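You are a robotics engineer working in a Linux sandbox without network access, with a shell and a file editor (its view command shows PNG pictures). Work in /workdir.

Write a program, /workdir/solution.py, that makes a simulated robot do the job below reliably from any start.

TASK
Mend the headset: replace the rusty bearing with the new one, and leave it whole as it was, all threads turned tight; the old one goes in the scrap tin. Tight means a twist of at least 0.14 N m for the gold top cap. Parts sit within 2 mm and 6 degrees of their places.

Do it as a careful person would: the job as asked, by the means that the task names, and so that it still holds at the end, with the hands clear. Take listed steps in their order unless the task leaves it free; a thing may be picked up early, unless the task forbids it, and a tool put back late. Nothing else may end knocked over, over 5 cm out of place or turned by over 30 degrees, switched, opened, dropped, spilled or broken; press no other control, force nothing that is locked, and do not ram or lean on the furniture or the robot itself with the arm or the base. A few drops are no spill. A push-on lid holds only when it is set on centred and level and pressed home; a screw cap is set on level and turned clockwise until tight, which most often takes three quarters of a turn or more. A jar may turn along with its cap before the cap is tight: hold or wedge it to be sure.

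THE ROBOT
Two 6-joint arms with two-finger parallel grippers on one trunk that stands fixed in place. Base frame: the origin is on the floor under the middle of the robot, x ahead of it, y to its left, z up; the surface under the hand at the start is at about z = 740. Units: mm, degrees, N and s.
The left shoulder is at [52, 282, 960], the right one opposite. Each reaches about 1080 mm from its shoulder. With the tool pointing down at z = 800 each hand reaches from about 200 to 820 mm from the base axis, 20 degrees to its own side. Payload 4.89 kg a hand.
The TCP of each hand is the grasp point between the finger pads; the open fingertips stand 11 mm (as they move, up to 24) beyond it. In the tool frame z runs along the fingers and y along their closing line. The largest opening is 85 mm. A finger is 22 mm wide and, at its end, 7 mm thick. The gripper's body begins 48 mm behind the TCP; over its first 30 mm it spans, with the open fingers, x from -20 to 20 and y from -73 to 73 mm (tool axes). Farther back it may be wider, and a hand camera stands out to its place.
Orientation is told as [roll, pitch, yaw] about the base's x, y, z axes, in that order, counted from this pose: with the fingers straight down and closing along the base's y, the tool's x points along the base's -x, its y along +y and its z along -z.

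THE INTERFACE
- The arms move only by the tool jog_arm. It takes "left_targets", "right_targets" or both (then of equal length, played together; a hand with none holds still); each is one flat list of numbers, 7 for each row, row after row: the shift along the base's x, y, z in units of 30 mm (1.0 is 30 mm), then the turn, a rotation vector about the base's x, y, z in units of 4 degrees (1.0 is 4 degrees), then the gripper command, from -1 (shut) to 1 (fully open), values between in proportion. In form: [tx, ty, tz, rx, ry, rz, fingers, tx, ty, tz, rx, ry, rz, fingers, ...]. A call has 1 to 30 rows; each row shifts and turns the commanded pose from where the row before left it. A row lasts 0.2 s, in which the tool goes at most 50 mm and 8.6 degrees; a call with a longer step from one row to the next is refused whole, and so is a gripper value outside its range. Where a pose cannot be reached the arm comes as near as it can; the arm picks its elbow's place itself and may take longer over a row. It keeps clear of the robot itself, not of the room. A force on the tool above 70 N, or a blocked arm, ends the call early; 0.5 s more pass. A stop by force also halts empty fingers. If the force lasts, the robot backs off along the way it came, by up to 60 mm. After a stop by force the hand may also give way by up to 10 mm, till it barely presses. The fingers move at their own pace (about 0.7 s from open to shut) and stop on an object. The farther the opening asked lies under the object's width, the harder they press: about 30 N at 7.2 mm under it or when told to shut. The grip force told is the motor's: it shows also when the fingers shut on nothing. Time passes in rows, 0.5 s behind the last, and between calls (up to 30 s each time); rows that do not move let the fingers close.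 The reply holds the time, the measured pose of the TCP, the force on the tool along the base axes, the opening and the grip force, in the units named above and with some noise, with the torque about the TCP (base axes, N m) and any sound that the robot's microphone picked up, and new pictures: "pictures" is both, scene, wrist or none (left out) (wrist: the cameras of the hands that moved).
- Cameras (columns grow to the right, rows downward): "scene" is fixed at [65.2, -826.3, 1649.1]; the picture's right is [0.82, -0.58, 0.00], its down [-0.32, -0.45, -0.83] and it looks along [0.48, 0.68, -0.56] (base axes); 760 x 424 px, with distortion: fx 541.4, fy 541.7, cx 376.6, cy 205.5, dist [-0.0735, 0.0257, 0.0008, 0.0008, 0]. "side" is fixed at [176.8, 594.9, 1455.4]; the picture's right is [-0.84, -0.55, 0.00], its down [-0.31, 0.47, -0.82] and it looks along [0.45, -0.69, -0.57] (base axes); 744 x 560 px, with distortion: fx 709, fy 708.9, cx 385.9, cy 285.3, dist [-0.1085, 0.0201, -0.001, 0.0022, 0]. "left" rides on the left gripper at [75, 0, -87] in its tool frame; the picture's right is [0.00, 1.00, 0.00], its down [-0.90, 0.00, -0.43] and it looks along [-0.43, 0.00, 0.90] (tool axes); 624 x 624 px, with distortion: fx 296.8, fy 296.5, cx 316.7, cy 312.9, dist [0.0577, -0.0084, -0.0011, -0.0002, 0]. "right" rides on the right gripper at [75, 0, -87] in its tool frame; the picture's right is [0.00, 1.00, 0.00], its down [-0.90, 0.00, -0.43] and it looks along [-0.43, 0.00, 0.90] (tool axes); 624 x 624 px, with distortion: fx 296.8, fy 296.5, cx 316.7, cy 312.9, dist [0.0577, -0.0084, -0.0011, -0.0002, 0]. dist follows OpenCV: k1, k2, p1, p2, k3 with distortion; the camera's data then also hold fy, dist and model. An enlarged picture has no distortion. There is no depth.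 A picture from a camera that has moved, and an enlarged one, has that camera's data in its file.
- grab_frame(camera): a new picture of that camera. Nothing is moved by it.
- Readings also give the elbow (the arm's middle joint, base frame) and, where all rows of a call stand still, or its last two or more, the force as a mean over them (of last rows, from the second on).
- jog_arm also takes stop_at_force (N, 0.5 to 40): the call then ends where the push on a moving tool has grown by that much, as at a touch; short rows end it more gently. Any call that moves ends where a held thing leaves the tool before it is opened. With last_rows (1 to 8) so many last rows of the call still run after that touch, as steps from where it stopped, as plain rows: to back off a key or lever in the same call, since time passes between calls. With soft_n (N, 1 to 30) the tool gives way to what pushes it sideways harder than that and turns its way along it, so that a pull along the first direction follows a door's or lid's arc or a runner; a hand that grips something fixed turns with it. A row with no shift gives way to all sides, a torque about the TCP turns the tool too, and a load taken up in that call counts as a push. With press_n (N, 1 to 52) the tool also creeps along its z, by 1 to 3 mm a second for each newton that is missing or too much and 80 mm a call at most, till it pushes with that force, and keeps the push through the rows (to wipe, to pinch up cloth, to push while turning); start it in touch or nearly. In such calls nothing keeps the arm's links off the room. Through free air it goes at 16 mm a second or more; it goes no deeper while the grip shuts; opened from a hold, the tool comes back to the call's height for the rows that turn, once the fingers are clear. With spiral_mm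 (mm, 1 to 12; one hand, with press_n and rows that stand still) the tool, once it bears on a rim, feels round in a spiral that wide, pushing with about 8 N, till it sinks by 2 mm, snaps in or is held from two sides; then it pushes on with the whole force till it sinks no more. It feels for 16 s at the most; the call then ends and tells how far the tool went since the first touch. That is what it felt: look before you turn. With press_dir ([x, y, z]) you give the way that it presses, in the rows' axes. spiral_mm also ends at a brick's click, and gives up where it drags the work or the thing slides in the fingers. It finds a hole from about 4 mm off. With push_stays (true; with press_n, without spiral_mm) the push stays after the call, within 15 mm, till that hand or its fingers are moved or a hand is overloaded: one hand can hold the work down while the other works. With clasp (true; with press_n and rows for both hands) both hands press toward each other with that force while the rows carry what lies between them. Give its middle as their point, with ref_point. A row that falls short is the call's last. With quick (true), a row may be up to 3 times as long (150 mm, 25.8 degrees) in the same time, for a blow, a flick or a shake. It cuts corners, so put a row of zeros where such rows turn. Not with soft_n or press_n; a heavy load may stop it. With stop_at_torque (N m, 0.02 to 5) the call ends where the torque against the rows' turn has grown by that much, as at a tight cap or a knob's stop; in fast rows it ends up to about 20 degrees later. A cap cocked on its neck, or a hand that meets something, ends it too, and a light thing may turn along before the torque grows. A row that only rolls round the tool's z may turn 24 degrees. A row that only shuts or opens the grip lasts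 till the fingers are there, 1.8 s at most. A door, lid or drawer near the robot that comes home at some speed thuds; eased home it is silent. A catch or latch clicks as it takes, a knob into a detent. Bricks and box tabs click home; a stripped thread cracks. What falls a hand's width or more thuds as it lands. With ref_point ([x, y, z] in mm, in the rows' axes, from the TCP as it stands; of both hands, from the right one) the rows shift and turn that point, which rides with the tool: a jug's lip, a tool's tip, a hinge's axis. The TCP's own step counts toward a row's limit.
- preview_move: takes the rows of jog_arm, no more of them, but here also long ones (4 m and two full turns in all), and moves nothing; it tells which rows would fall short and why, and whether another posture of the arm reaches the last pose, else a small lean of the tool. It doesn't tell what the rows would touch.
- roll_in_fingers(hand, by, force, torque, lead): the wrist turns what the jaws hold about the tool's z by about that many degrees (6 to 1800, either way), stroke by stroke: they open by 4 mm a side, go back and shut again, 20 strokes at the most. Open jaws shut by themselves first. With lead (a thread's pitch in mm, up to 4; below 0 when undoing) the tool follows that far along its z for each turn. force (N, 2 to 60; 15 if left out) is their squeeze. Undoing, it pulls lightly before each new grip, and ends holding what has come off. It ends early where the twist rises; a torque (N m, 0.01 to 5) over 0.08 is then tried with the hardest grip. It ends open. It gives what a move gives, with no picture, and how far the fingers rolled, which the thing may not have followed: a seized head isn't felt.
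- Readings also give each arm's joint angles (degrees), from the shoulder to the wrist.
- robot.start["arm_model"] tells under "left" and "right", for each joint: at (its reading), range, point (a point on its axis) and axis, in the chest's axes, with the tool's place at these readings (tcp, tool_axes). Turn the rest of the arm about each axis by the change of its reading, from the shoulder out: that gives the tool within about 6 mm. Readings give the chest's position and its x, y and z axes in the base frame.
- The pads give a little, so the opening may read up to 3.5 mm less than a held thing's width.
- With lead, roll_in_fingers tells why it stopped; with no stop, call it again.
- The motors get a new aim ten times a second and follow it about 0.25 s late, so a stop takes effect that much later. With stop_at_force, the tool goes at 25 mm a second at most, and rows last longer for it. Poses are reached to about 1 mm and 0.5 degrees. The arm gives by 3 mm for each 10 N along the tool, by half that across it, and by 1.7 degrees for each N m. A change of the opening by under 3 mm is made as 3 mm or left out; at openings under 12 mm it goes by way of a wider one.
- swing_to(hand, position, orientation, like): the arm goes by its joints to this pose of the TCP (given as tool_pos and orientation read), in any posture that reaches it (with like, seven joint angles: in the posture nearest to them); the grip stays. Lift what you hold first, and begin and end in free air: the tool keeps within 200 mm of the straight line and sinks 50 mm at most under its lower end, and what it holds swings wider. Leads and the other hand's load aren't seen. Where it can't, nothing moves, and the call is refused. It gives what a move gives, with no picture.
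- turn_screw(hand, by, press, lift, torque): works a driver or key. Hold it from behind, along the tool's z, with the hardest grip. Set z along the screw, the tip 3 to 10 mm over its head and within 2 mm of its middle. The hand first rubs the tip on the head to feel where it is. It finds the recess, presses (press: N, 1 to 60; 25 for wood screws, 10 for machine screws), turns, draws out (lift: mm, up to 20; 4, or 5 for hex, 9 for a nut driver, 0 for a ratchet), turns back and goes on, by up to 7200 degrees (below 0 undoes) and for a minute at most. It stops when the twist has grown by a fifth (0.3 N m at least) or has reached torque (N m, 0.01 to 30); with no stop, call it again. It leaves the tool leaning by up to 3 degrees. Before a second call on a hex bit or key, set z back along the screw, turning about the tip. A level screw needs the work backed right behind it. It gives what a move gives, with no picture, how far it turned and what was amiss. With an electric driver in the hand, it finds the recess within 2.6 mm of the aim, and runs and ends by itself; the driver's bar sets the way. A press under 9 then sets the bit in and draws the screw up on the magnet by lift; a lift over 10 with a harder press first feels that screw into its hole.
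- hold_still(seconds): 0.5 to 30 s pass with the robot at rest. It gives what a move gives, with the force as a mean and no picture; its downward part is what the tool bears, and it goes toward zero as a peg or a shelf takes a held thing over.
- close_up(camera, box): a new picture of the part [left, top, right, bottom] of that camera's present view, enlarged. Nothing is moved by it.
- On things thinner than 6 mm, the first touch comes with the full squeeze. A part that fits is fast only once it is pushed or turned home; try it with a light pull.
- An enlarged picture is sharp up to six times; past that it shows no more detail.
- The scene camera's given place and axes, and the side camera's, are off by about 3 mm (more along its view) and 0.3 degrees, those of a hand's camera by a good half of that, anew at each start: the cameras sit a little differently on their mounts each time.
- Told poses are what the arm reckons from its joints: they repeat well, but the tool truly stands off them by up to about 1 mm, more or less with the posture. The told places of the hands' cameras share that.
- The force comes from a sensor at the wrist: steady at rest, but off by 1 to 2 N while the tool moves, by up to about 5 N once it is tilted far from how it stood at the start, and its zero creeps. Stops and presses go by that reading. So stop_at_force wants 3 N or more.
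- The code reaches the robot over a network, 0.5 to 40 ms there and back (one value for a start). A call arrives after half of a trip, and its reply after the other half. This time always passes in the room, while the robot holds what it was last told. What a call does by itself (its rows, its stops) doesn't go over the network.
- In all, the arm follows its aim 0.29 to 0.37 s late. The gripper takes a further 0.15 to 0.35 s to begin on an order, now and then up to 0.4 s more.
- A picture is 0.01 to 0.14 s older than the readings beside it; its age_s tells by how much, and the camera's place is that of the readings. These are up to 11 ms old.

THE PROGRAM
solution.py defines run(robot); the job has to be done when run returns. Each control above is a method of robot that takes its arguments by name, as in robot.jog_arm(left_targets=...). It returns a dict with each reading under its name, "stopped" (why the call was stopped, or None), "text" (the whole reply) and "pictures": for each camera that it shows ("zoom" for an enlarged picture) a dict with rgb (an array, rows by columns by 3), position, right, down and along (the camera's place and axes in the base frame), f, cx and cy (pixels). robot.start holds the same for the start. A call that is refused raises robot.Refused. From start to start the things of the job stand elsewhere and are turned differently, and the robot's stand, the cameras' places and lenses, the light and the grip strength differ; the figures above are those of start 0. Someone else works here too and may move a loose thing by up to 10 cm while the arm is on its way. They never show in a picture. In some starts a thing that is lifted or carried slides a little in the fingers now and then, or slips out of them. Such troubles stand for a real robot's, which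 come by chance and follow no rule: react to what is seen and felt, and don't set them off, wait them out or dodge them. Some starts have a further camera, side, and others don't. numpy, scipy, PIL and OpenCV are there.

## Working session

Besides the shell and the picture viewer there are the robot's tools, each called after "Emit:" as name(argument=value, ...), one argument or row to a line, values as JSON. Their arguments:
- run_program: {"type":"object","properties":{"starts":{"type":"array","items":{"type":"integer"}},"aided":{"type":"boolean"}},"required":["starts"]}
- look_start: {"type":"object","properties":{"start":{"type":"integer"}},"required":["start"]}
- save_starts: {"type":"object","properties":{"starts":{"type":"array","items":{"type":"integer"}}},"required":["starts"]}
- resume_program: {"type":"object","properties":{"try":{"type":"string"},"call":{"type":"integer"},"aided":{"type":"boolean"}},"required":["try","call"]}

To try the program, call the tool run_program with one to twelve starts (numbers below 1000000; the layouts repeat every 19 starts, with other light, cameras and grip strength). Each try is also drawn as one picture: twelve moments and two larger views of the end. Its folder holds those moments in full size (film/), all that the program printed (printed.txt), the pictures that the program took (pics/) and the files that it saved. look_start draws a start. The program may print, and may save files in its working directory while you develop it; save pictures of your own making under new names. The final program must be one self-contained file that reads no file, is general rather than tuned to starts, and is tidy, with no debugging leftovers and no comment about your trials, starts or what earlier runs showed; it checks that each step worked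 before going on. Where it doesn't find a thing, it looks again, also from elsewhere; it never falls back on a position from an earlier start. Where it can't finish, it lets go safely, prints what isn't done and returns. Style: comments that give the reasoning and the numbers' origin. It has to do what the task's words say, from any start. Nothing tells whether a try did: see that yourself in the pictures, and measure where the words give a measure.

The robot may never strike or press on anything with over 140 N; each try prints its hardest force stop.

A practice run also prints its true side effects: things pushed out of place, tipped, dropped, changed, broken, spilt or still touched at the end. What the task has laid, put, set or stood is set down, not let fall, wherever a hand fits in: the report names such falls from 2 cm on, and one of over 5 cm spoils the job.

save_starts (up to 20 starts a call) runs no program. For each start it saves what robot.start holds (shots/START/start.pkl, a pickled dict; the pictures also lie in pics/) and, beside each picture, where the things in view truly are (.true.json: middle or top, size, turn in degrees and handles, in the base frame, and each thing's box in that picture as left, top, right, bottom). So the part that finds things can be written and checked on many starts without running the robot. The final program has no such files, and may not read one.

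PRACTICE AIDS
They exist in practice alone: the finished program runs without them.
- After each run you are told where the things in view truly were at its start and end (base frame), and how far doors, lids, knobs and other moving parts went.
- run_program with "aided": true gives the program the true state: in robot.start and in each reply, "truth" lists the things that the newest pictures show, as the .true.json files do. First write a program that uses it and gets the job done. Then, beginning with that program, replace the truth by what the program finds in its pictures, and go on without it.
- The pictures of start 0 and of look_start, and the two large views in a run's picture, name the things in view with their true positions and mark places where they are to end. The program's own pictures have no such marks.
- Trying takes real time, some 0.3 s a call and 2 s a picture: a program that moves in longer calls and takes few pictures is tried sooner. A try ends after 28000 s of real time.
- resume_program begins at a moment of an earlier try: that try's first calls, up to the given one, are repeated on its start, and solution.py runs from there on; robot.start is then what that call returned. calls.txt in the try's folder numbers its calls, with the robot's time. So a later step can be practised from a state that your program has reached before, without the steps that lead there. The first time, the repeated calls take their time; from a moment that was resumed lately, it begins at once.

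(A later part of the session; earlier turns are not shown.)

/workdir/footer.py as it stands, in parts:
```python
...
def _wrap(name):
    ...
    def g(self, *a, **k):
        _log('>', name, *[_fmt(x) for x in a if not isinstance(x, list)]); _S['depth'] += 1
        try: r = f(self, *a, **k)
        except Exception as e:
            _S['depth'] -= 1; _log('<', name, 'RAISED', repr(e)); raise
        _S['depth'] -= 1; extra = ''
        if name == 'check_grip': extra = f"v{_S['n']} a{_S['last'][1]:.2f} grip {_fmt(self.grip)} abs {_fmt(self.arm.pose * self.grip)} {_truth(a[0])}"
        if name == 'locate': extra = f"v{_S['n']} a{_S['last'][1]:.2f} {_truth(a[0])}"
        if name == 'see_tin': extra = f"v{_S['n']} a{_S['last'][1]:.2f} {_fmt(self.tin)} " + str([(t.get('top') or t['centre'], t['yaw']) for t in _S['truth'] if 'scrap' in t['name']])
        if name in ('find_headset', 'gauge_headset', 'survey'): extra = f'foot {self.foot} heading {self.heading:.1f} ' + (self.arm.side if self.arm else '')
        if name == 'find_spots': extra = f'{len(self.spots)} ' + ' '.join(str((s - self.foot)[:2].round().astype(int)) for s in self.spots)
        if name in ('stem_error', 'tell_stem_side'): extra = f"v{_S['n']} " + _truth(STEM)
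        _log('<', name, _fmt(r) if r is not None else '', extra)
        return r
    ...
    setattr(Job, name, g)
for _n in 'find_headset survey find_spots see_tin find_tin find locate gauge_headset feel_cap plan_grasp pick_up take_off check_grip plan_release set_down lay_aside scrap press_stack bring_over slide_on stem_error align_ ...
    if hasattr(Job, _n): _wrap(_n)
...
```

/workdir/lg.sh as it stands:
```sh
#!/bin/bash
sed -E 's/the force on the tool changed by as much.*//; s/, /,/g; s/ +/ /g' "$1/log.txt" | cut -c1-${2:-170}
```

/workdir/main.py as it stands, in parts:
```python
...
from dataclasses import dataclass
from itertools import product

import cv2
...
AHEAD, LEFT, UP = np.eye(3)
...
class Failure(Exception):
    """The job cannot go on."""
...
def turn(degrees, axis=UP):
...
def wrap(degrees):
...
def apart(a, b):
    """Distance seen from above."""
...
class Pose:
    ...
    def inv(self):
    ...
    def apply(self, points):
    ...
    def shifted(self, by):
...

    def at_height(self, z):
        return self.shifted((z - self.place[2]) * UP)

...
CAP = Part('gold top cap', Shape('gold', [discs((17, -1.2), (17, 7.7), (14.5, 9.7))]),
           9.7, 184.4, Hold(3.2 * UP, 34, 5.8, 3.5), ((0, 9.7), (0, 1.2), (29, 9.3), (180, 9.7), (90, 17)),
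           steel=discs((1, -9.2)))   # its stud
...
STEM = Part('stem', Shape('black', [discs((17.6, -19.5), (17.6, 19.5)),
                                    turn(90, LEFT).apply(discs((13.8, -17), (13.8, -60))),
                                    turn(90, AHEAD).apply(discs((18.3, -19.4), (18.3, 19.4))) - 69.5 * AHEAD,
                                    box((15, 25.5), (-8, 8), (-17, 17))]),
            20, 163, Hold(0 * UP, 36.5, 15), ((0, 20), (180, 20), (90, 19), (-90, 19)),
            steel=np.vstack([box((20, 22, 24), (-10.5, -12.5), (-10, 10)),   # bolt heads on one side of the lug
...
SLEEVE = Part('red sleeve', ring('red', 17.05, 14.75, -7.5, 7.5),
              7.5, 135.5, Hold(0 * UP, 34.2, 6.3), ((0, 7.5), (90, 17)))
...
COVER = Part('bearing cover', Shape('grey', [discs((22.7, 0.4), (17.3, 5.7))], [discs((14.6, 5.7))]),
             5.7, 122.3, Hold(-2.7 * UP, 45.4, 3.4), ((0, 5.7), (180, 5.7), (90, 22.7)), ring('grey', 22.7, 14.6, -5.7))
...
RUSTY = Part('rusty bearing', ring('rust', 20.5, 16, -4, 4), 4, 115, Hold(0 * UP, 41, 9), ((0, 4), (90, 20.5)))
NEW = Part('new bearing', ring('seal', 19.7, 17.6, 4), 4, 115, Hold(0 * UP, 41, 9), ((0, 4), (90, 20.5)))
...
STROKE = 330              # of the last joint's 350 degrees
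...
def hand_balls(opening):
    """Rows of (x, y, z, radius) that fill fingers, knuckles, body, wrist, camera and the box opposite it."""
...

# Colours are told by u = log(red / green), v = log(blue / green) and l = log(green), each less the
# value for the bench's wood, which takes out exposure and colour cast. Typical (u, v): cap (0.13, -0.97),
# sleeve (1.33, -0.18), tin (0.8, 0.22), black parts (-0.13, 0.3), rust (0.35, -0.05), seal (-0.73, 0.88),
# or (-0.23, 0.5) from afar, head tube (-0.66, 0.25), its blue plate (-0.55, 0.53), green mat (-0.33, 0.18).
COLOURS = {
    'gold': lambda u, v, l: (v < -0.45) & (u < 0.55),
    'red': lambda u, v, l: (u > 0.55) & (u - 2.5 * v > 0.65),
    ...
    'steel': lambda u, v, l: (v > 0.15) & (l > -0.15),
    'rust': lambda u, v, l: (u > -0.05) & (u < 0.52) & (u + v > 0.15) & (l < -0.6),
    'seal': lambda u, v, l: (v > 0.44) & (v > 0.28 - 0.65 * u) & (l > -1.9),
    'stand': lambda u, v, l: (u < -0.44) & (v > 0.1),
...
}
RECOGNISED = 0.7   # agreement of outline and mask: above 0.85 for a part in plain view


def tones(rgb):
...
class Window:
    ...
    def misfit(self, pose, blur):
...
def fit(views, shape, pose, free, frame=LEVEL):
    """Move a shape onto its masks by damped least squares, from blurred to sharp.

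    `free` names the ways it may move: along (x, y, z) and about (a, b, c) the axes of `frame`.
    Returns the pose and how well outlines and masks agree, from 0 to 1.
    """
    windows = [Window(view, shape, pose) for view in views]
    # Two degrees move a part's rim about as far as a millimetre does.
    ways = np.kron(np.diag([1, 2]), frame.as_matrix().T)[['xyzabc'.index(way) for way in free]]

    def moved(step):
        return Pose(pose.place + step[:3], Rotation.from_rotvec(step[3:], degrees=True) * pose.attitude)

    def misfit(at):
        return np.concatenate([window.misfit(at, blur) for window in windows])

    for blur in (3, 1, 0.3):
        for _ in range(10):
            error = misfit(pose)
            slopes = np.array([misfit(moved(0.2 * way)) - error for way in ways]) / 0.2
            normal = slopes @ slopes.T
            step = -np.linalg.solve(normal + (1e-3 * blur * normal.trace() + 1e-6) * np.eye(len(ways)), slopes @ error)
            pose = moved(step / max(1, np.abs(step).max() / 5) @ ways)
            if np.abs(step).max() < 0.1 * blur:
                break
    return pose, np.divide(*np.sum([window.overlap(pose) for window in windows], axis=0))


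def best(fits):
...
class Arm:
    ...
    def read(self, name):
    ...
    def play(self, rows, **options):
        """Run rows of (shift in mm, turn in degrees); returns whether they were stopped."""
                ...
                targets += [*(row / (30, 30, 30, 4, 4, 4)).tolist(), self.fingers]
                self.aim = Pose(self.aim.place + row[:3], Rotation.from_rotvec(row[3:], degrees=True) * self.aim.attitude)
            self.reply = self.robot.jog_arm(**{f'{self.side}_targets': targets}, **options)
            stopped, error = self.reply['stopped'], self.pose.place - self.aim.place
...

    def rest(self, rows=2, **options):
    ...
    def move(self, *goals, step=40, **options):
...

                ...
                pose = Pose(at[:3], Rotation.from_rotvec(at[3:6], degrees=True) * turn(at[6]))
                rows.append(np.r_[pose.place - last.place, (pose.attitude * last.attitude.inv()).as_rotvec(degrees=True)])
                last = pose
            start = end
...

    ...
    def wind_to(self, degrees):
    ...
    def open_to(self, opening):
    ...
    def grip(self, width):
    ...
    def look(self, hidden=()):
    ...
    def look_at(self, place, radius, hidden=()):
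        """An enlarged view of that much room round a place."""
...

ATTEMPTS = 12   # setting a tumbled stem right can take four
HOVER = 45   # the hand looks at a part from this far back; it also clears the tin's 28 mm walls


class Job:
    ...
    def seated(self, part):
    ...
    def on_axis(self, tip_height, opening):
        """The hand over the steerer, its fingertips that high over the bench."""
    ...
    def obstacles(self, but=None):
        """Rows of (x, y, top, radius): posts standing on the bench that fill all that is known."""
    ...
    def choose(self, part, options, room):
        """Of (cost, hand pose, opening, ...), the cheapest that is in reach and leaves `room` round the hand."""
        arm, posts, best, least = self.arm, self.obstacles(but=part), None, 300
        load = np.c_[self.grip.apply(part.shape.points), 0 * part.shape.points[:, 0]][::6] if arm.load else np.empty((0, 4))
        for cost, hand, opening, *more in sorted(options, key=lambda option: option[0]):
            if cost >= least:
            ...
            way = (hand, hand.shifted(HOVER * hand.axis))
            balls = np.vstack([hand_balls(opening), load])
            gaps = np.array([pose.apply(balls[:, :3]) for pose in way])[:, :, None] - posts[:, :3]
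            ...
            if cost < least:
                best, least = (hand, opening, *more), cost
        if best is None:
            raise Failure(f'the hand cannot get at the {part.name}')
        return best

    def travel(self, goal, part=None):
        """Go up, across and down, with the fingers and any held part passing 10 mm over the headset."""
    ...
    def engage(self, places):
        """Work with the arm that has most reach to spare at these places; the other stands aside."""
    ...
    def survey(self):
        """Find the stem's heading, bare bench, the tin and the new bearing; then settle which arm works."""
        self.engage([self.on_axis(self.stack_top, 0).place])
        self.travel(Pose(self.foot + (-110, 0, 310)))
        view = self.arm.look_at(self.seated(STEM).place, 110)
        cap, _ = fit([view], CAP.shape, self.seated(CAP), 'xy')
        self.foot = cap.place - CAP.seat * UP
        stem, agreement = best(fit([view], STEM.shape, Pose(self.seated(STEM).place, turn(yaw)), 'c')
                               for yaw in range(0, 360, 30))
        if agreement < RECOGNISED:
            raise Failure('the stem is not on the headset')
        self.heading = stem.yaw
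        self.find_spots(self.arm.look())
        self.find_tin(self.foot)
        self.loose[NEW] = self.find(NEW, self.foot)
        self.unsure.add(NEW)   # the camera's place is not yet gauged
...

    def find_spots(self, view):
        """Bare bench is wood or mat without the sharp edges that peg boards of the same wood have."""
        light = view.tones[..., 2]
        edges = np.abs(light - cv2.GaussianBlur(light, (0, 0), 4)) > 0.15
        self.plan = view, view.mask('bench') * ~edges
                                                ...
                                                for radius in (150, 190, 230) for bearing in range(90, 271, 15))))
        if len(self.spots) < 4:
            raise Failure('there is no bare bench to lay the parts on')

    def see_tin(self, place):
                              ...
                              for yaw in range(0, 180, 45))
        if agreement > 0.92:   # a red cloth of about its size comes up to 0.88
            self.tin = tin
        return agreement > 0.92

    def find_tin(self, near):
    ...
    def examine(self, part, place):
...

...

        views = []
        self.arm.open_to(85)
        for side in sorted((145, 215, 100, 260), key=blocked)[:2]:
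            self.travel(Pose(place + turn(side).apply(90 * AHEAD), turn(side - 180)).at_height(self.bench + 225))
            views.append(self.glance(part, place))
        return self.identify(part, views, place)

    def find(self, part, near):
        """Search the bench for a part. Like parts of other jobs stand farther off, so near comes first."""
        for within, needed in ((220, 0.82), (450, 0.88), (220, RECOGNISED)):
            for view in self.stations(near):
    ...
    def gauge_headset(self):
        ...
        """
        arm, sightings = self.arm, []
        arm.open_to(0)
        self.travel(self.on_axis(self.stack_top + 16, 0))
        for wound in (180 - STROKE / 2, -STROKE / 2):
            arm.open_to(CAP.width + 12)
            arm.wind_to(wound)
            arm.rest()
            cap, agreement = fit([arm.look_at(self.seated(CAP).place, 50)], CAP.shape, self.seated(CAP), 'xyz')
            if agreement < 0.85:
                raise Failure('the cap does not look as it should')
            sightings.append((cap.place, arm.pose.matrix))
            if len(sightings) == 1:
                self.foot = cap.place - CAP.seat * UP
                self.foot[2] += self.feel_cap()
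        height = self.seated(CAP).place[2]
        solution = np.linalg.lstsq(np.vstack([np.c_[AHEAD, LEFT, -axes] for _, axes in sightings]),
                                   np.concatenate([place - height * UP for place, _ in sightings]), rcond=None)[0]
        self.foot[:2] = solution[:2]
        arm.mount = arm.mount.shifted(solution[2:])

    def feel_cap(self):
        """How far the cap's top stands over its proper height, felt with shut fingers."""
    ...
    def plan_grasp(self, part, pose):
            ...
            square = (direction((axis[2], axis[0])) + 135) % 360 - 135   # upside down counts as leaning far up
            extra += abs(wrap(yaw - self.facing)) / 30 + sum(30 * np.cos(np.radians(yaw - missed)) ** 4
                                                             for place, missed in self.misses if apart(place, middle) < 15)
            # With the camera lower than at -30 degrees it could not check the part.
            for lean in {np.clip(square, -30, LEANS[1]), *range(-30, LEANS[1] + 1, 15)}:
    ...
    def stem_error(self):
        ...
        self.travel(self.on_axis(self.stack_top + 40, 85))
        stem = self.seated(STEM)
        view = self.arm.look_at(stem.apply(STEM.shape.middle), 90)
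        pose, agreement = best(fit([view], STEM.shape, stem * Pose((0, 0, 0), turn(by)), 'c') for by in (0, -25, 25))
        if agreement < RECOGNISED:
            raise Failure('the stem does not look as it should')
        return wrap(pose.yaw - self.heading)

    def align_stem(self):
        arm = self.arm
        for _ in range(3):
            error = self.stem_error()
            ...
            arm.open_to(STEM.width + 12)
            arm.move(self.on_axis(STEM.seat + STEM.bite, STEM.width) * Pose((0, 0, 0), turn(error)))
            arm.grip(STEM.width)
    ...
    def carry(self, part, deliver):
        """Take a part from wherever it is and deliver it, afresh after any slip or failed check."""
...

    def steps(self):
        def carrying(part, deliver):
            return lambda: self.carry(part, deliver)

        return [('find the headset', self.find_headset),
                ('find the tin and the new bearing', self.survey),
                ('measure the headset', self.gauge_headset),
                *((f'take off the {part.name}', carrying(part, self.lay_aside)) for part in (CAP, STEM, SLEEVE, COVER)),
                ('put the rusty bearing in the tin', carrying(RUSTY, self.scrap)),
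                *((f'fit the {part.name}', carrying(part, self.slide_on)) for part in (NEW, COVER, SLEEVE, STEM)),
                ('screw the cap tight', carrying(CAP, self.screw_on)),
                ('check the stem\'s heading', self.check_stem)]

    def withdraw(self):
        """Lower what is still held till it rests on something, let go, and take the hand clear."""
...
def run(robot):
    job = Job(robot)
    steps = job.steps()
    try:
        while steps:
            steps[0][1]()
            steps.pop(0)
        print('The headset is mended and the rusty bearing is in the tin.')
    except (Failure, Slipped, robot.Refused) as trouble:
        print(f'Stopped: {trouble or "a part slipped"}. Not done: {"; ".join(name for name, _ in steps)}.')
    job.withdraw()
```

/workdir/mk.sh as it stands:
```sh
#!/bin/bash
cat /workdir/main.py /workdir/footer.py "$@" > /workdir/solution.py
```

```bash
cd /workdir && cat > ed7.py <<'EOF'
s = open('main.py').read()
def rep(a, b):
    global s
    assert s.count(a) == 1, (s.count(a), a)
    s = s.replace(a, b)

rep("""# Colours are told by u = log(red / green), v = log(blue / green) and l = log(green), each less the
# value for the bench's wood, which takes out exposure and colour cast. Typical (u, v): cap (0.13, -0.97),
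# sleeve (1.33, -0.18), tin (0.8, 0.22), black parts (-0.13, 0.3), rust (0.35, -0.05), seal (-0.73, 0.88),
# or (-0.23, 0.5) from afar, head tube (-0.66, 0.25), its blue plate (-0.55, 0.53), green mat (-0.33, 0.18).
""", """# Colours are told by u = log(red / green), v = log(blue / green) and l = log(green), each less the
# value for the bench's wood, which takes out exposure and colour cast. The limits lie between the
# typical (u, v) of the things: cap (0.13, -0.97), sleeve (1.33, -0.18), tin (0.8, 0.22), the sheen on
# its floor (0.5, 0.25), black parts (-0.13, 0.3), rust (0.35, -0.05), seal (-0.73, 0.88) or from afar
# (-0.23, 0.5), head tube (-0.66, 0.25), its blue plate (-0.55, 0.53), green mat (-0.33, 0.18).
""")
rep("""    'rust': lambda u, v, l: (u > -0.05) & (u < 0.52) & (u + v > 0.15) & (l < -0.6),
""", """    'rust': lambda u, v, l: (u > -0.08) & (u < 0.55) & (u + v > 0.13) & (u + 2 * v < 0.7) & (l < -0.5),
""")
rep("""RECOGNISED = 0.7   # agreement of outline and mask: above 0.85 for a part in plain view
""", """# Agreement of outline and mask, from 0 to 1: for a part in plain view, and for one in glare or partly hidden.
PLAIN, RECOGNISED = 0.85, 0.7
""")
rep("""                self.aim = Pose(self.aim.place + row[:3], Rotation.from_rotvec(row[3:], degrees=True) * self.aim.attitude)
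""", """                self.aim = self.aim.stepped(row)
""")
rep("""    def at_height(self, z):
""", """    def stepped(self, step):
        \"\"\"Shifted and turned by six numbers along and about the base's axes.\"\"\"
        return Pose(self.place + step[:3], Rotation.from_rotvec(step[3:], degrees=True) * self.attitude)

    def step_to(self, other):
        return np.r_[other.place - self.place, (other.attitude * self.attitude.inv()).as_rotvec(degrees=True)]

    def at_height(self, z):
""")
rep("""                rows.append(np.r_[pose.place - last.place, (pose.attitude * last.attitude.inv()).as_rotvec(degrees=True)])
""", """                rows.append(last.step_to(pose))
""")
rep("""    def moved(step):
        return Pose(pose.place + step[:3], Rotation.from_rotvec(step[3:], degrees=True) * pose.attitude)

""", "")
rep("misfit(moved(0.2 * way))", "misfit(pose.stepped(0.2 * way))")
rep("pose = moved(step / max(1, np.abs(step).max() / 5) @ ways)", "pose = pose.stepped(step / max(1, np.abs(step).max() / 5) @ ways)")
rep("""        arm, posts, best, least = self.arm, self.obstacles(but=part), None, 300
        load = np.c_[self.grip.apply(part.shape.points), 0 * part.shape.points[:, 0]][::6] if arm.load else np.empty((0, 4))
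""", """        arm, posts, chosen = self.arm, self.obstacles(but=part), None
        least = 300   # dearer than this, the hand would be over 10 mm deep in something or out of reach
        load = [(*point, 0) for point in self.grip.apply(part.shape.points[::6])] if arm.load else []
""")
rep("balls = np.vstack([hand_balls(opening), load])", "balls = np.vstack([hand_balls(opening), *load])")
rep("""                best, least = (hand, opening, *more), cost
        if best is None:
            raise Failure(f'the hand cannot get at the {part.name}')
        return best
""", """                chosen, least = (hand, opening, *more), cost
        if chosen is None:
            raise Failure(f'the hand cannot get at the {part.name}')
        return chosen
""")
rep("""            extra += abs(wrap(yaw - self.facing)) / 30 + sum(30 * np.cos(np.radians(yaw - missed)) ** 4
                                                             for place, missed in self.misses if apart(place, middle) < 15)
""", """            missed = np.radians([yaw - tried for place, tried in self.misses if apart(place, middle) < 15])
            extra += abs(wrap(yaw - self.facing)) / 30 + 30 * np.sum(np.cos(missed) ** 4)
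""")
rep("""ATTEMPTS = 12   # setting a tumbled stem right can take four
HOVER = 45   # the hand looks at a part from this far back; it also clears the tin's 28 mm walls
""", """ATTEMPTS = 12   # for each move of a part; a tumbled stem needs several grasps to stand upright again
HOVER = 45      # the hand looks at a part from this far back; it also clears the tin's 28 mm walls
SCRAPPING = 'put the rusty bearing in the tin'
""")
rep("""        self.engage([self.on_axis(self.stack_top, 0).place])
        self.travel(Pose(self.foot + (-110, 0, 310)))
        view = self.arm.look_at(self.seated(STEM).place, 110)
        cap, _ = fit([view], CAP.shape, self.seated(CAP), 'xy')
        self.foot = cap.place - CAP.seat * UP
        stem, agreement = best(fit([view], STEM.shape, Pose(self.seated(STEM).place, turn(yaw)), 'c')
                               for yaw in range(0, 360, 30))
        if agreement < RECOGNISED:
            raise Failure('the stem is not on the headset')
        self.heading = stem.yaw
        self.find_spots(self.arm.look())
        self.find_tin(self.foot)
""", """        self.engage([self.on_axis(self.stack_top, 0).place])
        for side in (0, -70, 70):
            self.travel(Pose(self.foot + (-110, side, 310)))
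            if self.see_heading() and self.see_spots():
                break
        else:
            raise Failure('the stem, or bare bench in front of it, is nowhere to be seen')
        self.find_tin(self.foot)
""")
rep("""    def find_spots(self, view):
        \"\"\"Bare bench is wood or mat without the sharp edges that peg boards of the same wood have.\"\"\"
        light = view.tones[..., 2]
""", """    def see_heading(self):
        view = self.arm.look_at(self.seated(STEM).place, 110)
        cap, _ = fit([view], CAP.shape, self.seated(CAP), 'xy')
        stem, agreement = best(fit([view], STEM.shape, Pose(cap.place - (CAP.seat - STEM.seat) * UP, turn(yaw)), 'c')
                               for yaw in range(0, 360, 30))
        if agreement > RECOGNISED:
            self.foot, self.heading = cap.place - CAP.seat * UP, stem.yaw
        return agreement > RECOGNISED

    def see_spots(self):
        \"\"\"Bare bench is wood or mat without the sharp edges that peg boards of the same wood have.\"\"\"
        view = self.arm.look()
        light = view.tones[..., 2]
""")
rep("""        if len(self.spots) < 4:
            raise Failure('there is no bare bench to lay the parts on')
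""", """        return len(self.spots) >= 4   # one for each part that comes off and goes on again
""")
rep("""        if agreement > 0.92:   # a red cloth of about its size comes up to 0.88
            self.tin = tin
        return agreement > 0.92
""", """        seen = agreement > 0.92   # strict, because a shop cloth has much the same colour and size
        if seen:
            self.tin = tin
        return seen
""")
rep("""        arm, sightings = self.arm, []
        arm.open_to(0)
        self.travel(self.on_axis(self.stack_top + 16, 0))
        for wound in (180 - STROKE / 2, -STROKE / 2):
            arm.open_to(CAP.width + 12)
            arm.wind_to(wound)
            arm.rest()
            cap, agreement = fit([arm.look_at(self.seated(CAP).place, 50)], CAP.shape, self.seated(CAP), 'xyz')
            if agreement < 0.85:
                raise Failure('the cap does not look as it should')
            sightings.append((cap.place, arm.pose.matrix))
            if len(sightings) == 1:
                self.foot = cap.place - CAP.seat * UP
                self.foot[2] += self.feel_cap()
        height = self.seated(CAP).place[2]
        solution = np.linalg.lstsq(np.vstack([np.c_[AHEAD, LEFT, -axes] for _, axes in sightings]),
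                                   np.concatenate([place - height * UP for place, _ in sightings]), rcond=None)[0]
        self.foot[:2] = solution[:2]
        arm.mount = arm.mount.shifted(solution[2:])
""", """        self.arm.open_to(0)
        self.travel(self.on_axis(self.stack_top + 16, 0))
        first = self.sight_cap(180 - STROKE / 2)
        self.foot = first.place - CAP.seat * UP
        self.foot[2] += self.feel_cap()
        sightings, height = (first, self.sight_cap(-STROKE / 2)), self.seated(CAP).place[2]
        solution = np.linalg.lstsq(np.vstack([np.c_[AHEAD, LEFT, -seen.matrix] for seen in sightings]),
                                   np.concatenate([seen.place - height * UP for seen in sightings]), rcond=None)[0]
        self.foot[:2] = solution[:2]
        self.arm.mount = self.arm.mount.shifted(solution[2:])

    def sight_cap(self, wound):
        \"\"\"Where the cap is seen with the wrist wound about that far, together with the hand's attitude.\"\"\"
        arm = self.arm
        arm.open_to(CAP.width + 12)
        for farther in (0, 25, 50):
            arm.wind_to(wound + farther)
            arm.rest()
            cap, agreement = fit([arm.look_at(self.seated(CAP).place, 50)], CAP.shape, self.seated(CAP), 'xyz')
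            if agreement > PLAIN:
                return Pose(cap.place, arm.pose.attitude)
        raise Failure('the cap does not look as it should')
""")
rep("""        self.arm.open_to(85)
        self.travel(self.on_axis(self.stack_top + 40, 85))
        stem = self.seated(STEM)
        view = self.arm.look_at(stem.apply(STEM.shape.middle), 90)
        pose, agreement = best(fit([view], STEM.shape, stem * Pose((0, 0, 0), turn(by)), 'c') for by in (0, -25, 25))
        if agreement < RECOGNISED:
            raise Failure('the stem does not look as it should')
        return wrap(pose.yaw - self.heading)
""", """        stem = self.seated(STEM)
        self.arm.open_to(85)
        for side in (0, -35, 35):
            self.travel(self.on_axis(self.stack_top + 40, 85).turned(side))
            view = self.arm.look_at(stem.apply(STEM.shape.middle), 90)
            pose, agreement = best(fit([view], STEM.shape, stem.turned(by), 'c') for by in (0, -25, 25))
            if agreement > RECOGNISED:
                return wrap(pose.yaw - self.heading)
        raise Failure('the stem does not look as it should')
""")
rep("""    def stepped(self, step):
""", """    def turned(self, degrees):
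        return Pose(self.place, turn(degrees) * self.attitude)

    def stepped(self, step):
""")
rep("self.on_axis(STEM.seat + STEM.bite, STEM.width) * Pose((0, 0, 0), turn(error))", "self.on_axis(STEM.seat + STEM.bite, STEM.width).turned(error)")
rep("""    def steps(self):
        def carrying(part, deliver):
            return lambda: self.carry(part, deliver)

        return [('find the headset', self.find_headset),
                ('find the tin and the new bearing', self.survey),
                ('measure the headset', self.gauge_headset),
                *((f'take off the {part.name}', carrying(part, self.lay_aside)) for part in (CAP, STEM, SLEEVE, COVER)),
                ('put the rusty bearing in the tin', carrying(RUSTY, self.scrap)),
                *((f'fit the {part.name}', carrying(part, self.slide_on)) for part in (NEW, COVER, SLEEVE, STEM)),
                ('screw the cap tight', carrying(CAP, self.screw_on)),
                ('check the stem\\'s heading', self.check_stem)]
""", """    def steps(self):
        return {'find the headset': self.find_headset,
                'find the tin and the new bearing': self.survey,
                'measure the headset': self.gauge_headset,
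                **{f'take off the {part.name}': partial(self.carry, part, self.lay_aside)
                   for part in (CAP, STEM, SLEEVE, COVER)},
                SCRAPPING: partial(self.carry, RUSTY, self.scrap),
                **{f'fit the {part.name}': partial(self.carry, part, self.slide_on)
                   for part in (NEW, COVER, SLEEVE, STEM)},
                'screw the cap tight': partial(self.carry, CAP, self.screw_on),
                "check the stem's heading": self.check_stem}
""")
rep("from itertools import product\n", "from functools import partial\nfrom itertools import product\n")
rep("""    steps = job.steps()
    try:
        while steps:
            steps[0][1]()
            steps.pop(0)
        print('The headset is mended and the rusty bearing is in the tin.')
    except (Failure, Slipped, robot.Refused) as trouble:
        print(f'Stopped: {trouble or "a part slipped"}. Not done: {"; ".join(name for name, _ in steps)}.')
    job.withdraw()
""", """    undone = list(job.steps())
    for name, step in job.steps().items():
        try:
            step()
            undone.remove(name)
        except (Failure, Slipped, robot.Refused) as trouble:
            print(f'Could not {name}: {str(trouble) or "a part slipped"}.')
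            # With the old bearing off and out of the hand, the headset can still be built up again.
            if name != SCRAPPING or job.stack or job.arm.load:
                break
    job.withdraw()
    print(f'Not done: {"; ".join(undone)}.' if undone else 'The headset is mended and the rusty bearing is in the tin.')
""")
open('main.py', 'w').write(s)
EOF
python3 ed7.py && sed -i "s/survey find_spots see_tin/survey see_spots see_heading sight_cap see_tin/; s/name == 'find_spots'/name == 'see_spots'/" footer.py && awk 'length > 120 {print FILENAME": "FNR": "length}' main.py; python3 -m pyflakes main.py 2>&1 | head; python3 -c "import main"
```

```text
python3.13: No module named pyflakes
```

```bash
cd /workdir && ./mk.sh && cat stress2.py && cat toss.py | head -60
```

```text
# ---- stress: let a carried part go at a random moment when it is low over the bench or over the steerer
import random as _rnd
_D = dict(left=0, rng=None)
_ga = _Robot.__getattr__
def _getattr(s, name):
    g = _ga(s, name)
    if name != 'jog_arm': return g
    def h(**kw):
        job = _D.get('job'); key = [k for k in kw if 'targets' in k][0]
        rows = np.reshape(kw[key], (-1, 7)).copy()
        if _D['left'] and job and job.arm.load and not (CAP in job.stack) and np.abs(rows[:, :6]).max() > 0.05 and 'press_n' not in kw:
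            path = job.arm.pose.place + np.cumsum(rows[:, :3], 0) * 30
            ok = [k for k in range(len(rows)) if (job.bench + 45 < path[k][2] < job.bench + HIGH) or (apart(path[k], job.foot) < 30 and path[k][2] > job.bench + 185)]
            if ok and _D['rng'].random() < PDROP:
                k = _D['rng'].choice(ok); _D['left'] -= 1
                g(**{**kw, key: rows[:k + 1].ravel().tolist()})
                g(**{key: [0] * 6 + [(job.arm.load + _D['rng'].uniform(5, 12)) / 42.5 - 1]})
                g(**{key: ([0] * 6 + [(job.arm.load + 10) / 42.5 - 1]) * 2})
                rep = dict(g(**{key: [0] * 6 + [-1]}))
                rep['stopped'] = 'the held thing left the tool'
                _log('!!!! DROPPED near', path[k] - job.foot)
                return rep
        return g(**kw)
    return h
_Robot.__getattr__ = _getattr
_carry = Job.carry
def _c(self, part, deliver):
    if _D['rng'] is None: _D['rng'] = _rnd.Random(int(self.foot.sum() * 1000))
    _D['job'] = self; _D['left'] = 1
    return _carry(self, part, deliver)
Job.carry = _c
PDROP = 0.33; HIGH = 150

# ---- toss test
import random as _rnd
def _run(robot):
    job = Job(robot)
    for name, step in job.steps()[:7]: step()
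    job.carry(RUSTY, job.lay_aside)
    rng = _rnd.Random(int(job.foot.sum() * 1000)); arm = job.arm
    def toss(part):
        posts = job.obstacles()
        spots = [s for s in job.spots if s[0] > 370 and s[0] < job.foot[0] - 110]
        spot = max(spots, key=lambda s: min(100, np.hypot(*(posts[:, :2] - s[:2]).T).min()) + rng.uniform(0, 25))
        att = turn(rng.uniform(-60, 60)) * turn(rng.uniform(-25, 25), AHEAD) * turn(rng.uniform(-30, 40), LEFT)
        job.travel(Pose(spot + rng.uniform(60, 95) * UP, att), part)
        arm.open_to(arm.load + 12); arm.rest(3)
        _log('!!!! TOSSED', part.name)
        job.loose[part] = Pose(arm.pose.place); job.unsure.add(part)
        return True
    def right(part):
        ok = job.grip.tilt < 6 and abs(job.grip.place[0]) < (2 if part is CAP else 4)
        _log('!!!! HELD', part.name, ok, _truth(part))
        job.lay_aside(part)
        return ok
    dead = set()
    for part in ORDER:
        if part in dead: continue
        try:
            job.carry(part, toss); job.carry(part, right)
        except Failure as e:
            _log('!!!! FAILED', e); print('FAILED', e); dead.add(part)
            if arm.load: job.withdraw()
    job.withdraw()
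ORDER = [STEM, COVER, CAP, SLEEVE, RUSTY, NEW]
```

Emit:
run_program(
  starts=[100,101,102,103,104,105],
  aided=true,
)

```text
start 100: the program ran to its end; ended at 615 s after 357 calls; force stops 0; side effects: none; picture: runs/026_start100/film.png
truly, at the start (base frame, mm): green head tube middle [705.0, 25.0, 815.0], turned -90.0 degrees; new bearing middle [688.0, -87.0, 762.0], turned -90.0 degrees; black bearing cover middle [705.0, 25.0, 862.0], turned -90.0 degrees; red steerer sleeve middle [705.0, 25.0, 875.0], turned -90.0 degrees; short black stem middle [673.0, 25.0, 903.0], turned -90.0 degrees; gold top cap middle [705.0, 25.0, 924.0], turned -90.0 degrees; scrap tin top [631.0, -184.0, 744.0], turned -1.0 degrees; black cog spacer middle [675.0, 310.0, 761.0], turned -90.0 degrees; black cog spacer middle [675.0, 380.0, 761.0], turned -90.0 degrees; black cog spacer middle [745.0, 310.0, 761.0], turned -90.0 degrees; gold base shim middle [745.0, 380.0, 761.0], turned -90.0 degrees; black cog spacer middle [675.0, 450.0, 761.0], turned -90.0 degrees
truly, at the end (base frame, mm): green head tube middle [705.0, 25.0, 815.0], turned -91.0 degrees; new bearing middle [705.0, 25.0, 855.0], turned -91.0 degrees; black bearing cover middle [705.0, 25.0, 862.0], turned -91.0 degrees; red steerer sleeve middle [705.0, 25.0, 875.0], turned -91.0 degrees; short black stem middle [673.0, 25.0, 903.0], turned -91.0 degrees; gold top cap middle [705.0, 25.0, 924.0], turned 120.0 degrees; rusty bearing middle [630.0, -184.0, 748.0], turned -30.0 degrees; scrap tin top [631.0, -184.0, 744.0], turned -1.0 degrees; scrap tin middle [631.0, -184.0, 754.0], turned -1.0 degrees; black cog spacer middle [675.0, 310.0, 761.0], turned -90.0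 degrees
The headset is mended and the rusty bearing is in the tin.
t 614.9 calls 357 views 55 cpu 35

start 101: the program ran to its end; ended at 531 s after 331 calls; force stops 0; side effects: none; picture: runs/026_start101/film.png
truly, at the start (base frame, mm): green head tube middle [555.0, -225.0, 815.0], turned -90.0 degrees; new bearing middle [538.0, -337.0, 762.0], turned -90.0 degrees; black bearing cover middle [555.0, -225.0, 862.0], turned -90.0 degrees; red steerer sleeve middle [555.0, -225.0, 875.0], turned -90.0 degrees; short black stem middle [523.0, -225.0, 903.0], turned -90.0 degrees; gold top cap middle [555.0, -225.0, 924.0], turned -90.0 degrees; scrap tin top [631.0, -374.0, 744.0], turned -92.0 degrees; black cog spacer middle [525.0, 60.0, 761.0], turned -90.0 degrees; black cog spacer middle [595.0, 60.0, 761.0], turned -90.0 degrees; black cog spacer middle [525.0, 130.0, 761.0], turned -90.0 degrees; gold base shim middle [595.0, 130.0, 761.0], turned -90.0 degrees; black cog spacer middle [665.0, 60.0, 761.0], turned -90.0 degrees
truly, at the end (base frame, mm): green head tube middle [555.0, -225.0, 815.0], turned -90.0 degrees; new bearing middle [555.0, -225.0, 855.0], turned -90.0 degrees; black bearing cover middle [555.0, -225.0, 862.0], turned -90.0 degrees; red steerer sleeve middle [555.0, -225.0, 876.0], turned -90.0 degrees; short black stem middle [523.0, -224.0, 903.0], turned -91.0 degrees; gold top cap middle [555.0, -225.0, 924.0], turned 123.0 degrees; rusty bearing middle [628.0, -372.0, 748.0], turned -90.0 degrees; scrap tin top [631.0, -374.0, 744.0], turned -92.0 degrees; scrap tin middle [631.0, -374.0, 754.0], turned -92.0 degrees; black cog spacer middle [525.0, 60.0, 761.0], turned -90.0 degrees
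The headset is mended and the rusty bearing is in the tin.
t 530.6 calls 331 views 46 cpu 15

start 102: the program ran to its end; ended at 471 s after 284 calls; force stops 0; side effects: none; picture: runs/026_start102/film.png
truly, at the start (base frame, mm): green head tube middle [655.0, 375.0, 815.0], turned -90.0 degrees; new bearing middle [638.0, 263.0, 762.0], turned -90.0 degrees; black bearing cover middle [655.0, 375.0, 862.0], turned -90.0 degrees; red steerer sleeve middle [655.0, 375.0, 875.0], turned -90.0 degrees; short black stem middle [623.0, 375.0, 903.0], turned -90.0 degrees; gold top cap middle [655.0, 375.0, 924.0], turned -90.0 degrees; rusty bearing middle [655.0, 375.0, 855.0], turned -90.0 degrees; scrap tin top [683.0, 166.0, 744.0], turned -175.0 degrees
truly, at the end (base frame, mm): green head tube middle [655.0, 375.0, 815.0], turned -90.0 degrees; new bearing middle [655.0, 375.0, 855.0], turned -90.0 degrees; black bearing cover middle [655.0, 375.0, 862.0], turned -90.0 degrees; red steerer sleeve middle [655.0, 375.0, 875.0], turned -90.0 degrees; short black stem middle [623.0, 376.0, 903.0], turned -92.0 degrees; gold top cap middle [655.0, 375.0, 924.0], turned 123.0 degrees; rusty bearing middle [684.0, 168.0, 748.0], turned -30.0 degrees; scrap tin top [683.0, 166.0, 744.0], turned -175.0 degrees; scrap tin middle [683.0, 166.0, 754.0], turned -175.0 degrees; black cog spacer middle [625.0, 660.0, 761.0], turned -90.0 degrees
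The headset is mended and the rusty bearing is in the tin.
t 471.3 calls 284 views 39 cpu 12

start 103: the program ran to its end; ended at 482 s after 294 calls; force stops 0; side effects: none; picture: runs/026_start103/film.png
truly, at the start (base frame, mm): green head tube middle [755.0, 275.0, 815.0], turned -90.0 degrees; new bearing middle [738.0, 163.0, 762.0], turned -90.0 degrees; black bearing cover middle [755.0, 275.0, 862.0], turned -90.0 degrees; red steerer sleeve middle [755.0, 275.0, 875.0], turned -90.0 degrees; short black stem middle [723.0, 275.0, 903.0], turned -90.0 degrees; gold top cap middle [755.0, 275.0, 924.0], turned -90.0 degrees; scrap tin top [825.0, 94.0, 744.0], turned -95.0 degrees
truly, at the end (base frame, mm): green head tube middle [755.0, 275.0, 815.0], turned -90.0 degrees; new bearing middle [755.0, 275.0, 855.0], turned -90.0 degrees; black bearing cover middle [755.0, 275.0, 862.0], turned -90.0 degrees; red steerer sleeve middle [755.0, 275.0, 875.0], turned -90.0 degrees; short black stem middle [723.0, 276.0, 903.0], turned -91.0 degrees; gold top cap middle [755.0, 275.0, 924.0], turned 121.0 degrees; rusty bearing middle [827.0, 93.0, 748.0], turned -90.0 degrees; scrap tin top [825.0, 94.0, 744.0], turned -95.0 degrees; scrap tin middle [825.0, 94.0, 754.0], turned -95.0 degrees; black cog spacer middle [725.0, 560.0, 761.0], turned -90.0 degrees
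The headset is mended and the rusty bearing is in the tin.
t 481.6 calls 294 views 45 cpu 15

start 104: the program ran to its end; ended at 550 s after 329 calls; force stops 0; side effects: none; picture: runs/026_start104/film.png
truly, at the start (base frame, mm): green head tube middle [705.0, 25.0, 815.0], turned -90.0 degrees; new bearing middle [688.0, -87.0, 762.0], turned -90.0 degrees; black bearing cover middle [705.0, 25.0, 862.0], turned -90.0 degrees; red steerer sleeve middle [705.0, 25.0, 875.0], turned -90.0 degrees; short black stem middle [673.0, 25.0, 903.0], turned -90.0 degrees; gold top cap middle [705.0, 25.0, 924.0], turned -90.0 degrees; scrap tin top [781.0, -111.0, 744.0], turned -95.0 degrees
truly, at the end (base frame, mm): green head tube middle [705.0, 25.0, 815.0], turned -90.0 degrees; new bearing middle [705.0, 25.0, 855.0], turned -90.0 degrees; black bearing cover middle [705.0, 25.0, 862.0], turned -15.0 degrees; red steerer sleeve middle [705.0, 25.0, 876.0], turned -90.0 degrees; short black stem middle [673.0, 26.0, 903.0], turned -92.0 degrees; gold top cap middle [705.0, 25.0, 924.0], turned 125.0 degrees; rusty bearing middle [780.0, -113.0, 748.0], turned -90.0 degrees; scrap tin top [781.0, -111.0, 744.0], turned -95.0 degrees; scrap tin middle [781.0, -111.0, 754.0], turned -95.0 degrees; black cog spacer middle [675.0, 310.0, 761.0], turned -90.0 degrees
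The headset is mended and the rusty bearing is in the tin.
t 549.7 calls 329 views 49 cpu 20

start 105: the program ran to its end; ended at 543 s after 333 calls; force stops 0; side effects: none; picture: runs/026_start105/film.png
truly, at the start (base frame, mm): green head tube middle [555.0, 75.0, 815.0], turned -90.0 degrees; new bearing middle [538.0, -37.0, 762.0], turned -90.0 degrees; black bearing cover middle [555.0, 75.0, 862.0], turned -90.0 degrees; red steerer sleeve middle [555.0, 75.0, 875.0], turned -90.0 degrees; short black stem middle [523.0, 75.0, 903.0], turned -90.0 degrees; gold top cap middle [555.0, 75.0, 924.0], turned -90.0 degrees; scrap tin top [632.0, -90.0, 744.0], turned -96.0 degrees; black cog spacer middle [525.0, 360.0, 761.0], turned -90.0 degrees; scrap tin middle [632.0, -90.0, 754.0], turned -96.0 degrees; black cog spacer middle [595.0, 360.0, 761.0], turned -90.0 degrees; black cog spacer middle [665.0, 360.0, 761.0], turned -90.0 degrees; red junior jersey middle [723.0, -301.0, 772.0], its own corners (two of the hem, then the upper outer ends) [[644.0, -305.0, 741.0], [716.0, -297.0, 741.0], [772.0, -399.0, 741.0], [668.0, -224.0, 741.0]], the middle of its top edge [807.0, -323.0, 745.0], 21% lying open; black cog spacer middle [525.0, 430.0, 761.0], turned -90.0 degrees; gold base shim middle [595.0, 430.0, 761.0], turned -90.0 degrees
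truly, at the end (base frame, mm): green head tube middle [555.0, 75.0, 815.0], turned -90.0 degrees; new bearing middle [555.0, 75.0, 855.0], turned -90.0 degrees; black bearing cover middle [555.0, 75.0, 862.0], turned -89.0 degrees; red steerer sleeve middle [555.0, 75.0, 875.0], turned -89.0 degrees; short black stem middle [523.0, 75.0, 903.0], turned -90.0 degrees; gold top cap middle [555.0, 75.0, 924.0], turned 169.0 degrees; rusty bearing middle [630.0, -89.0, 748.0], turned -90.0 degrees; scrap tin top [632.0, -90.0, 744.0], turned -96.0 degrees; scrap tin middle [632.0, -90.0, 754.0], turned -96.0 degrees; black cog spacer middle [525.0, 360.0, 761.0], turned -90.0 degrees
The headset is mended and the rusty bearing is in the tin.
t 543.3 calls 333 views 51 cpu 22
```

```bash
cd /workdir && ./ev.sh runs/026_start10*; ./lg.sh runs/026_start104 220 | grep -n -i -E 'cover' | cut -c1-220
```

```text
== runs/026_start100 Tz 0.18 Tz 0.19 Tz 0.22 
 14.7 R new (<[687.7 -86.5 758.3] yaw1.3 tilt0.0> 0.93) TRUE [688. -87. 762.] yaw0.0 tilt0
 115.3 . l 23 [521.1,24.7,965.3] [-0.2,0.0,8.2] F [0.2,-0.6,-0.2] Tz -0.01 w 0.0 j6 36.0 STOP stopped in row 19 (left hand): the held thing 
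 115.3 set_down RAISED Slipped()
 139.1 R cap (<[542.9 21.9 741.3] yaw20.2 tilt0.0> 0.99) TRUE [543. 21. 741.] yaw91.0 tilt0
 269.1 R new (<[687.9 -86.5 761.2] yaw0.5 tilt0.0> 0.94) TRUE [688. -87. 762.] yaw0.0 tilt0
 383.8 . l 10 [705.8,84.3,959.5] [0.0,0.2,-0.1] F [0.5,-1.2,-1.3] Tz 0.0 w 26.0 j6 16.7 STOP stopped in row 10 (left hand): the held thing l
 411.7 R stem (<[684.9 166.3 768.9] yaw144.7 tilt90.0> 0.98) TRUE mid [709. 148. 769.] yaw129.0 tilt83
 443.7 bring_over 
 443.7 slide_on False 
 466.5 R stem (<[539.7 -67.7 760.1] yaw3.0 tilt0.0> 0.97) TRUE mid [507. -70. 760.] yaw3.0 tilt0
== runs/026_start101 Tz 0.2 Tz 0.22 Tz 0.23 
 15.2 R new (<[ 538.2 -336.2 755.2] yaw0.3 tilt0.0> 0.92) TRUE [ 538. -337. 762.] yaw0.0 tilt0
 218.4 R new (<[ 538.3 -336.5 761.3] yaw-0.2 tilt0.0> 0.93) TRUE [ 538. -337. 762.] yaw0.0 tilt0
 253.2 slide_on False 
 277.5 bring_over 
 277.5 slide_on False 
 288.4 R new (<[ 349.1 -108.7 744.6] yaw-1.2 tilt0.0> 0.92) TRUE [ 350. -109. 744.] yaw0.0 tilt0
== runs/026_start102 Tz 0.18 Tz 0.21 Tz 0.23 
 15.9 R new (<[638.8 263.7 760.7] yaw-0.4 tilt0.0> 0.91) TRUE [638. 263. 762.] yaw0.0 tilt0
 225.3 R new (<[638.2 262.1 762.9] yaw0.5 tilt0.0> 0.94) TRUE [638. 263. 762.] yaw0.0 tilt0
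== runs/026_start103 Tz 0.2 Tz 0.24 Tz 0.25 
 28.2 R new (<[738. 162.4 765. ] yaw-0.0 tilt0.0> 0.94) TRUE [738. 163. 762.] yaw0.0 tilt0
 238.2 R new (<[738. 163.2 762.6] yaw-1.0 tilt0.0> 0.93) TRUE [738. 163. 762.] yaw0.0 tilt0
== runs/026_start104 Tz 0.2 Tz 0.24 Tz 0.26 
 17.2 R new (<[687.9 -88.2 761.7] yaw-1.4 tilt0.0> 0.94) TRUE [688. -87. 762.] yaw0.0 tilt0
 228.0 R new (<[687.5 -86.9 762.9] yaw-0.5 tilt0.0> 0.94) TRUE [688. -87. 762.] yaw0.0 tilt0
 266.1 slide_on False 
 309.8 pick_up RAISED Slipped()
 325.9 R cov (<[503.1 -92.4 745.9] yaw17.4 tilt0.0> 0.98) TRUE [504. -93. 746.] yaw0.0 tilt0
== runs/026_start105 Tz 0.01 Tz 0.21 Tz 0.24 
 14.9 R new (<[537.7 -36.3 757.9] yaw0.8 tilt0.0> 0.89) TRUE [538. -37. 762.] yaw0.0 tilt0
 216.7 R new (<[538. -36.7 762.2] yaw-0.9 tilt0.0> 0.94) TRUE [538. -37. 762.] yaw0.0 tilt0
 263.7 R cov (<[351.4 -38.5 745.9] yaw-2.4 tilt0.0> 0.98) TRUE [351. -39. 746.] yaw1.0 tilt0
 301.6 slide_on False 
 406.2 R cap (<[363.5 76.1 749.5] yaw-86.7 tilt29.0> 0.99) TRUE [362. 75. 750.] yaw68.0 tilt0
 429.1 bring_over 
 429.1 screw_on False 
163: 167.4 c104 > carry bearing cover lay_aside
164: 167.4 c104 > take_off bearing cover
172: 180.0 c110 > check_grip bearing cover
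174: 180.0 c111 > lay_aside bearing cover
175: 180.0 c111 > plan_release bearing cover 55.60
177: 180.0 c111 > set_down bearing cover <[503. -91.8 767.4] yaw-0.1 tilt0.0> 55.60 12
295: 300.2 c186 > carry bearing cover slide_on
296: 300.2 c186 > pick_up bearing cover
297: 300.2 c186 > locate bearing cover
298: 300.2 c186 > plan_grasp bearing cover <[505.6 -92.2 742.5] yaw0.0 tilt2.4>
303: 304.7 c189 > plan_grasp bearing cover <[505.1 -92.6 742.5] yaw5.4 tilt2.4>
309: 309.8 c192 > recover bearing cover
313: 313.4 c195 < recover 
314: 313.4 c195 > pick_up bearing cover
315: 313.4 c195 > locate bearing cover
316: 313.4 c195 > find bearing cover [504.2 -92.9 764.4]
318: 315.7 c198 = recognise bearing cover (<[504. -92.3 745.9] yaw1.5 tilt0.0> 0.99) v31 TRUE [504. -93. 746.] yaw0.0 tilt0
319: 315.7 c199 = recognise bearing cover (<[348.1 -88.3 780.9] yaw3.3 tilt180.0> 0.54) v32 TRUE [504. -93. 746.] yaw0.0 tilt0
320: 315.7 c200 = recognise bearing cover (<[347.7 -52.2 780.9] yaw-6.3 tilt180.0> 0.55) v33 TRUE [504. -93. 746.] yaw0.0 tilt0
321: 315.7 c201 = recognise bearing cover (<[325.3 -85. 780.9] yaw3.2 tilt0.0> 0.52) v34 TRUE [504. -93. 746.] yaw0.0 tilt0
325: 325.9 c206 = recognise bearing cover (<[503.1 -92.4 745.9] yaw17.4 tilt0.0> 0.98) v35 v36 TRUE [504. -93. 746.] yaw0.0 tilt0
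328: 325.9 c206 > plan_grasp bearing cover <[503.1 -92.4 745.9] yaw17.4 tilt0.0>
337: 341.5 c212 > check_grip bearing cover
339: 341.5 c213 > slide_on bearing cover
340: 341.5 c213 > bring_over bearing cover
342: 345.3 c214 > check_grip bearing cover
```

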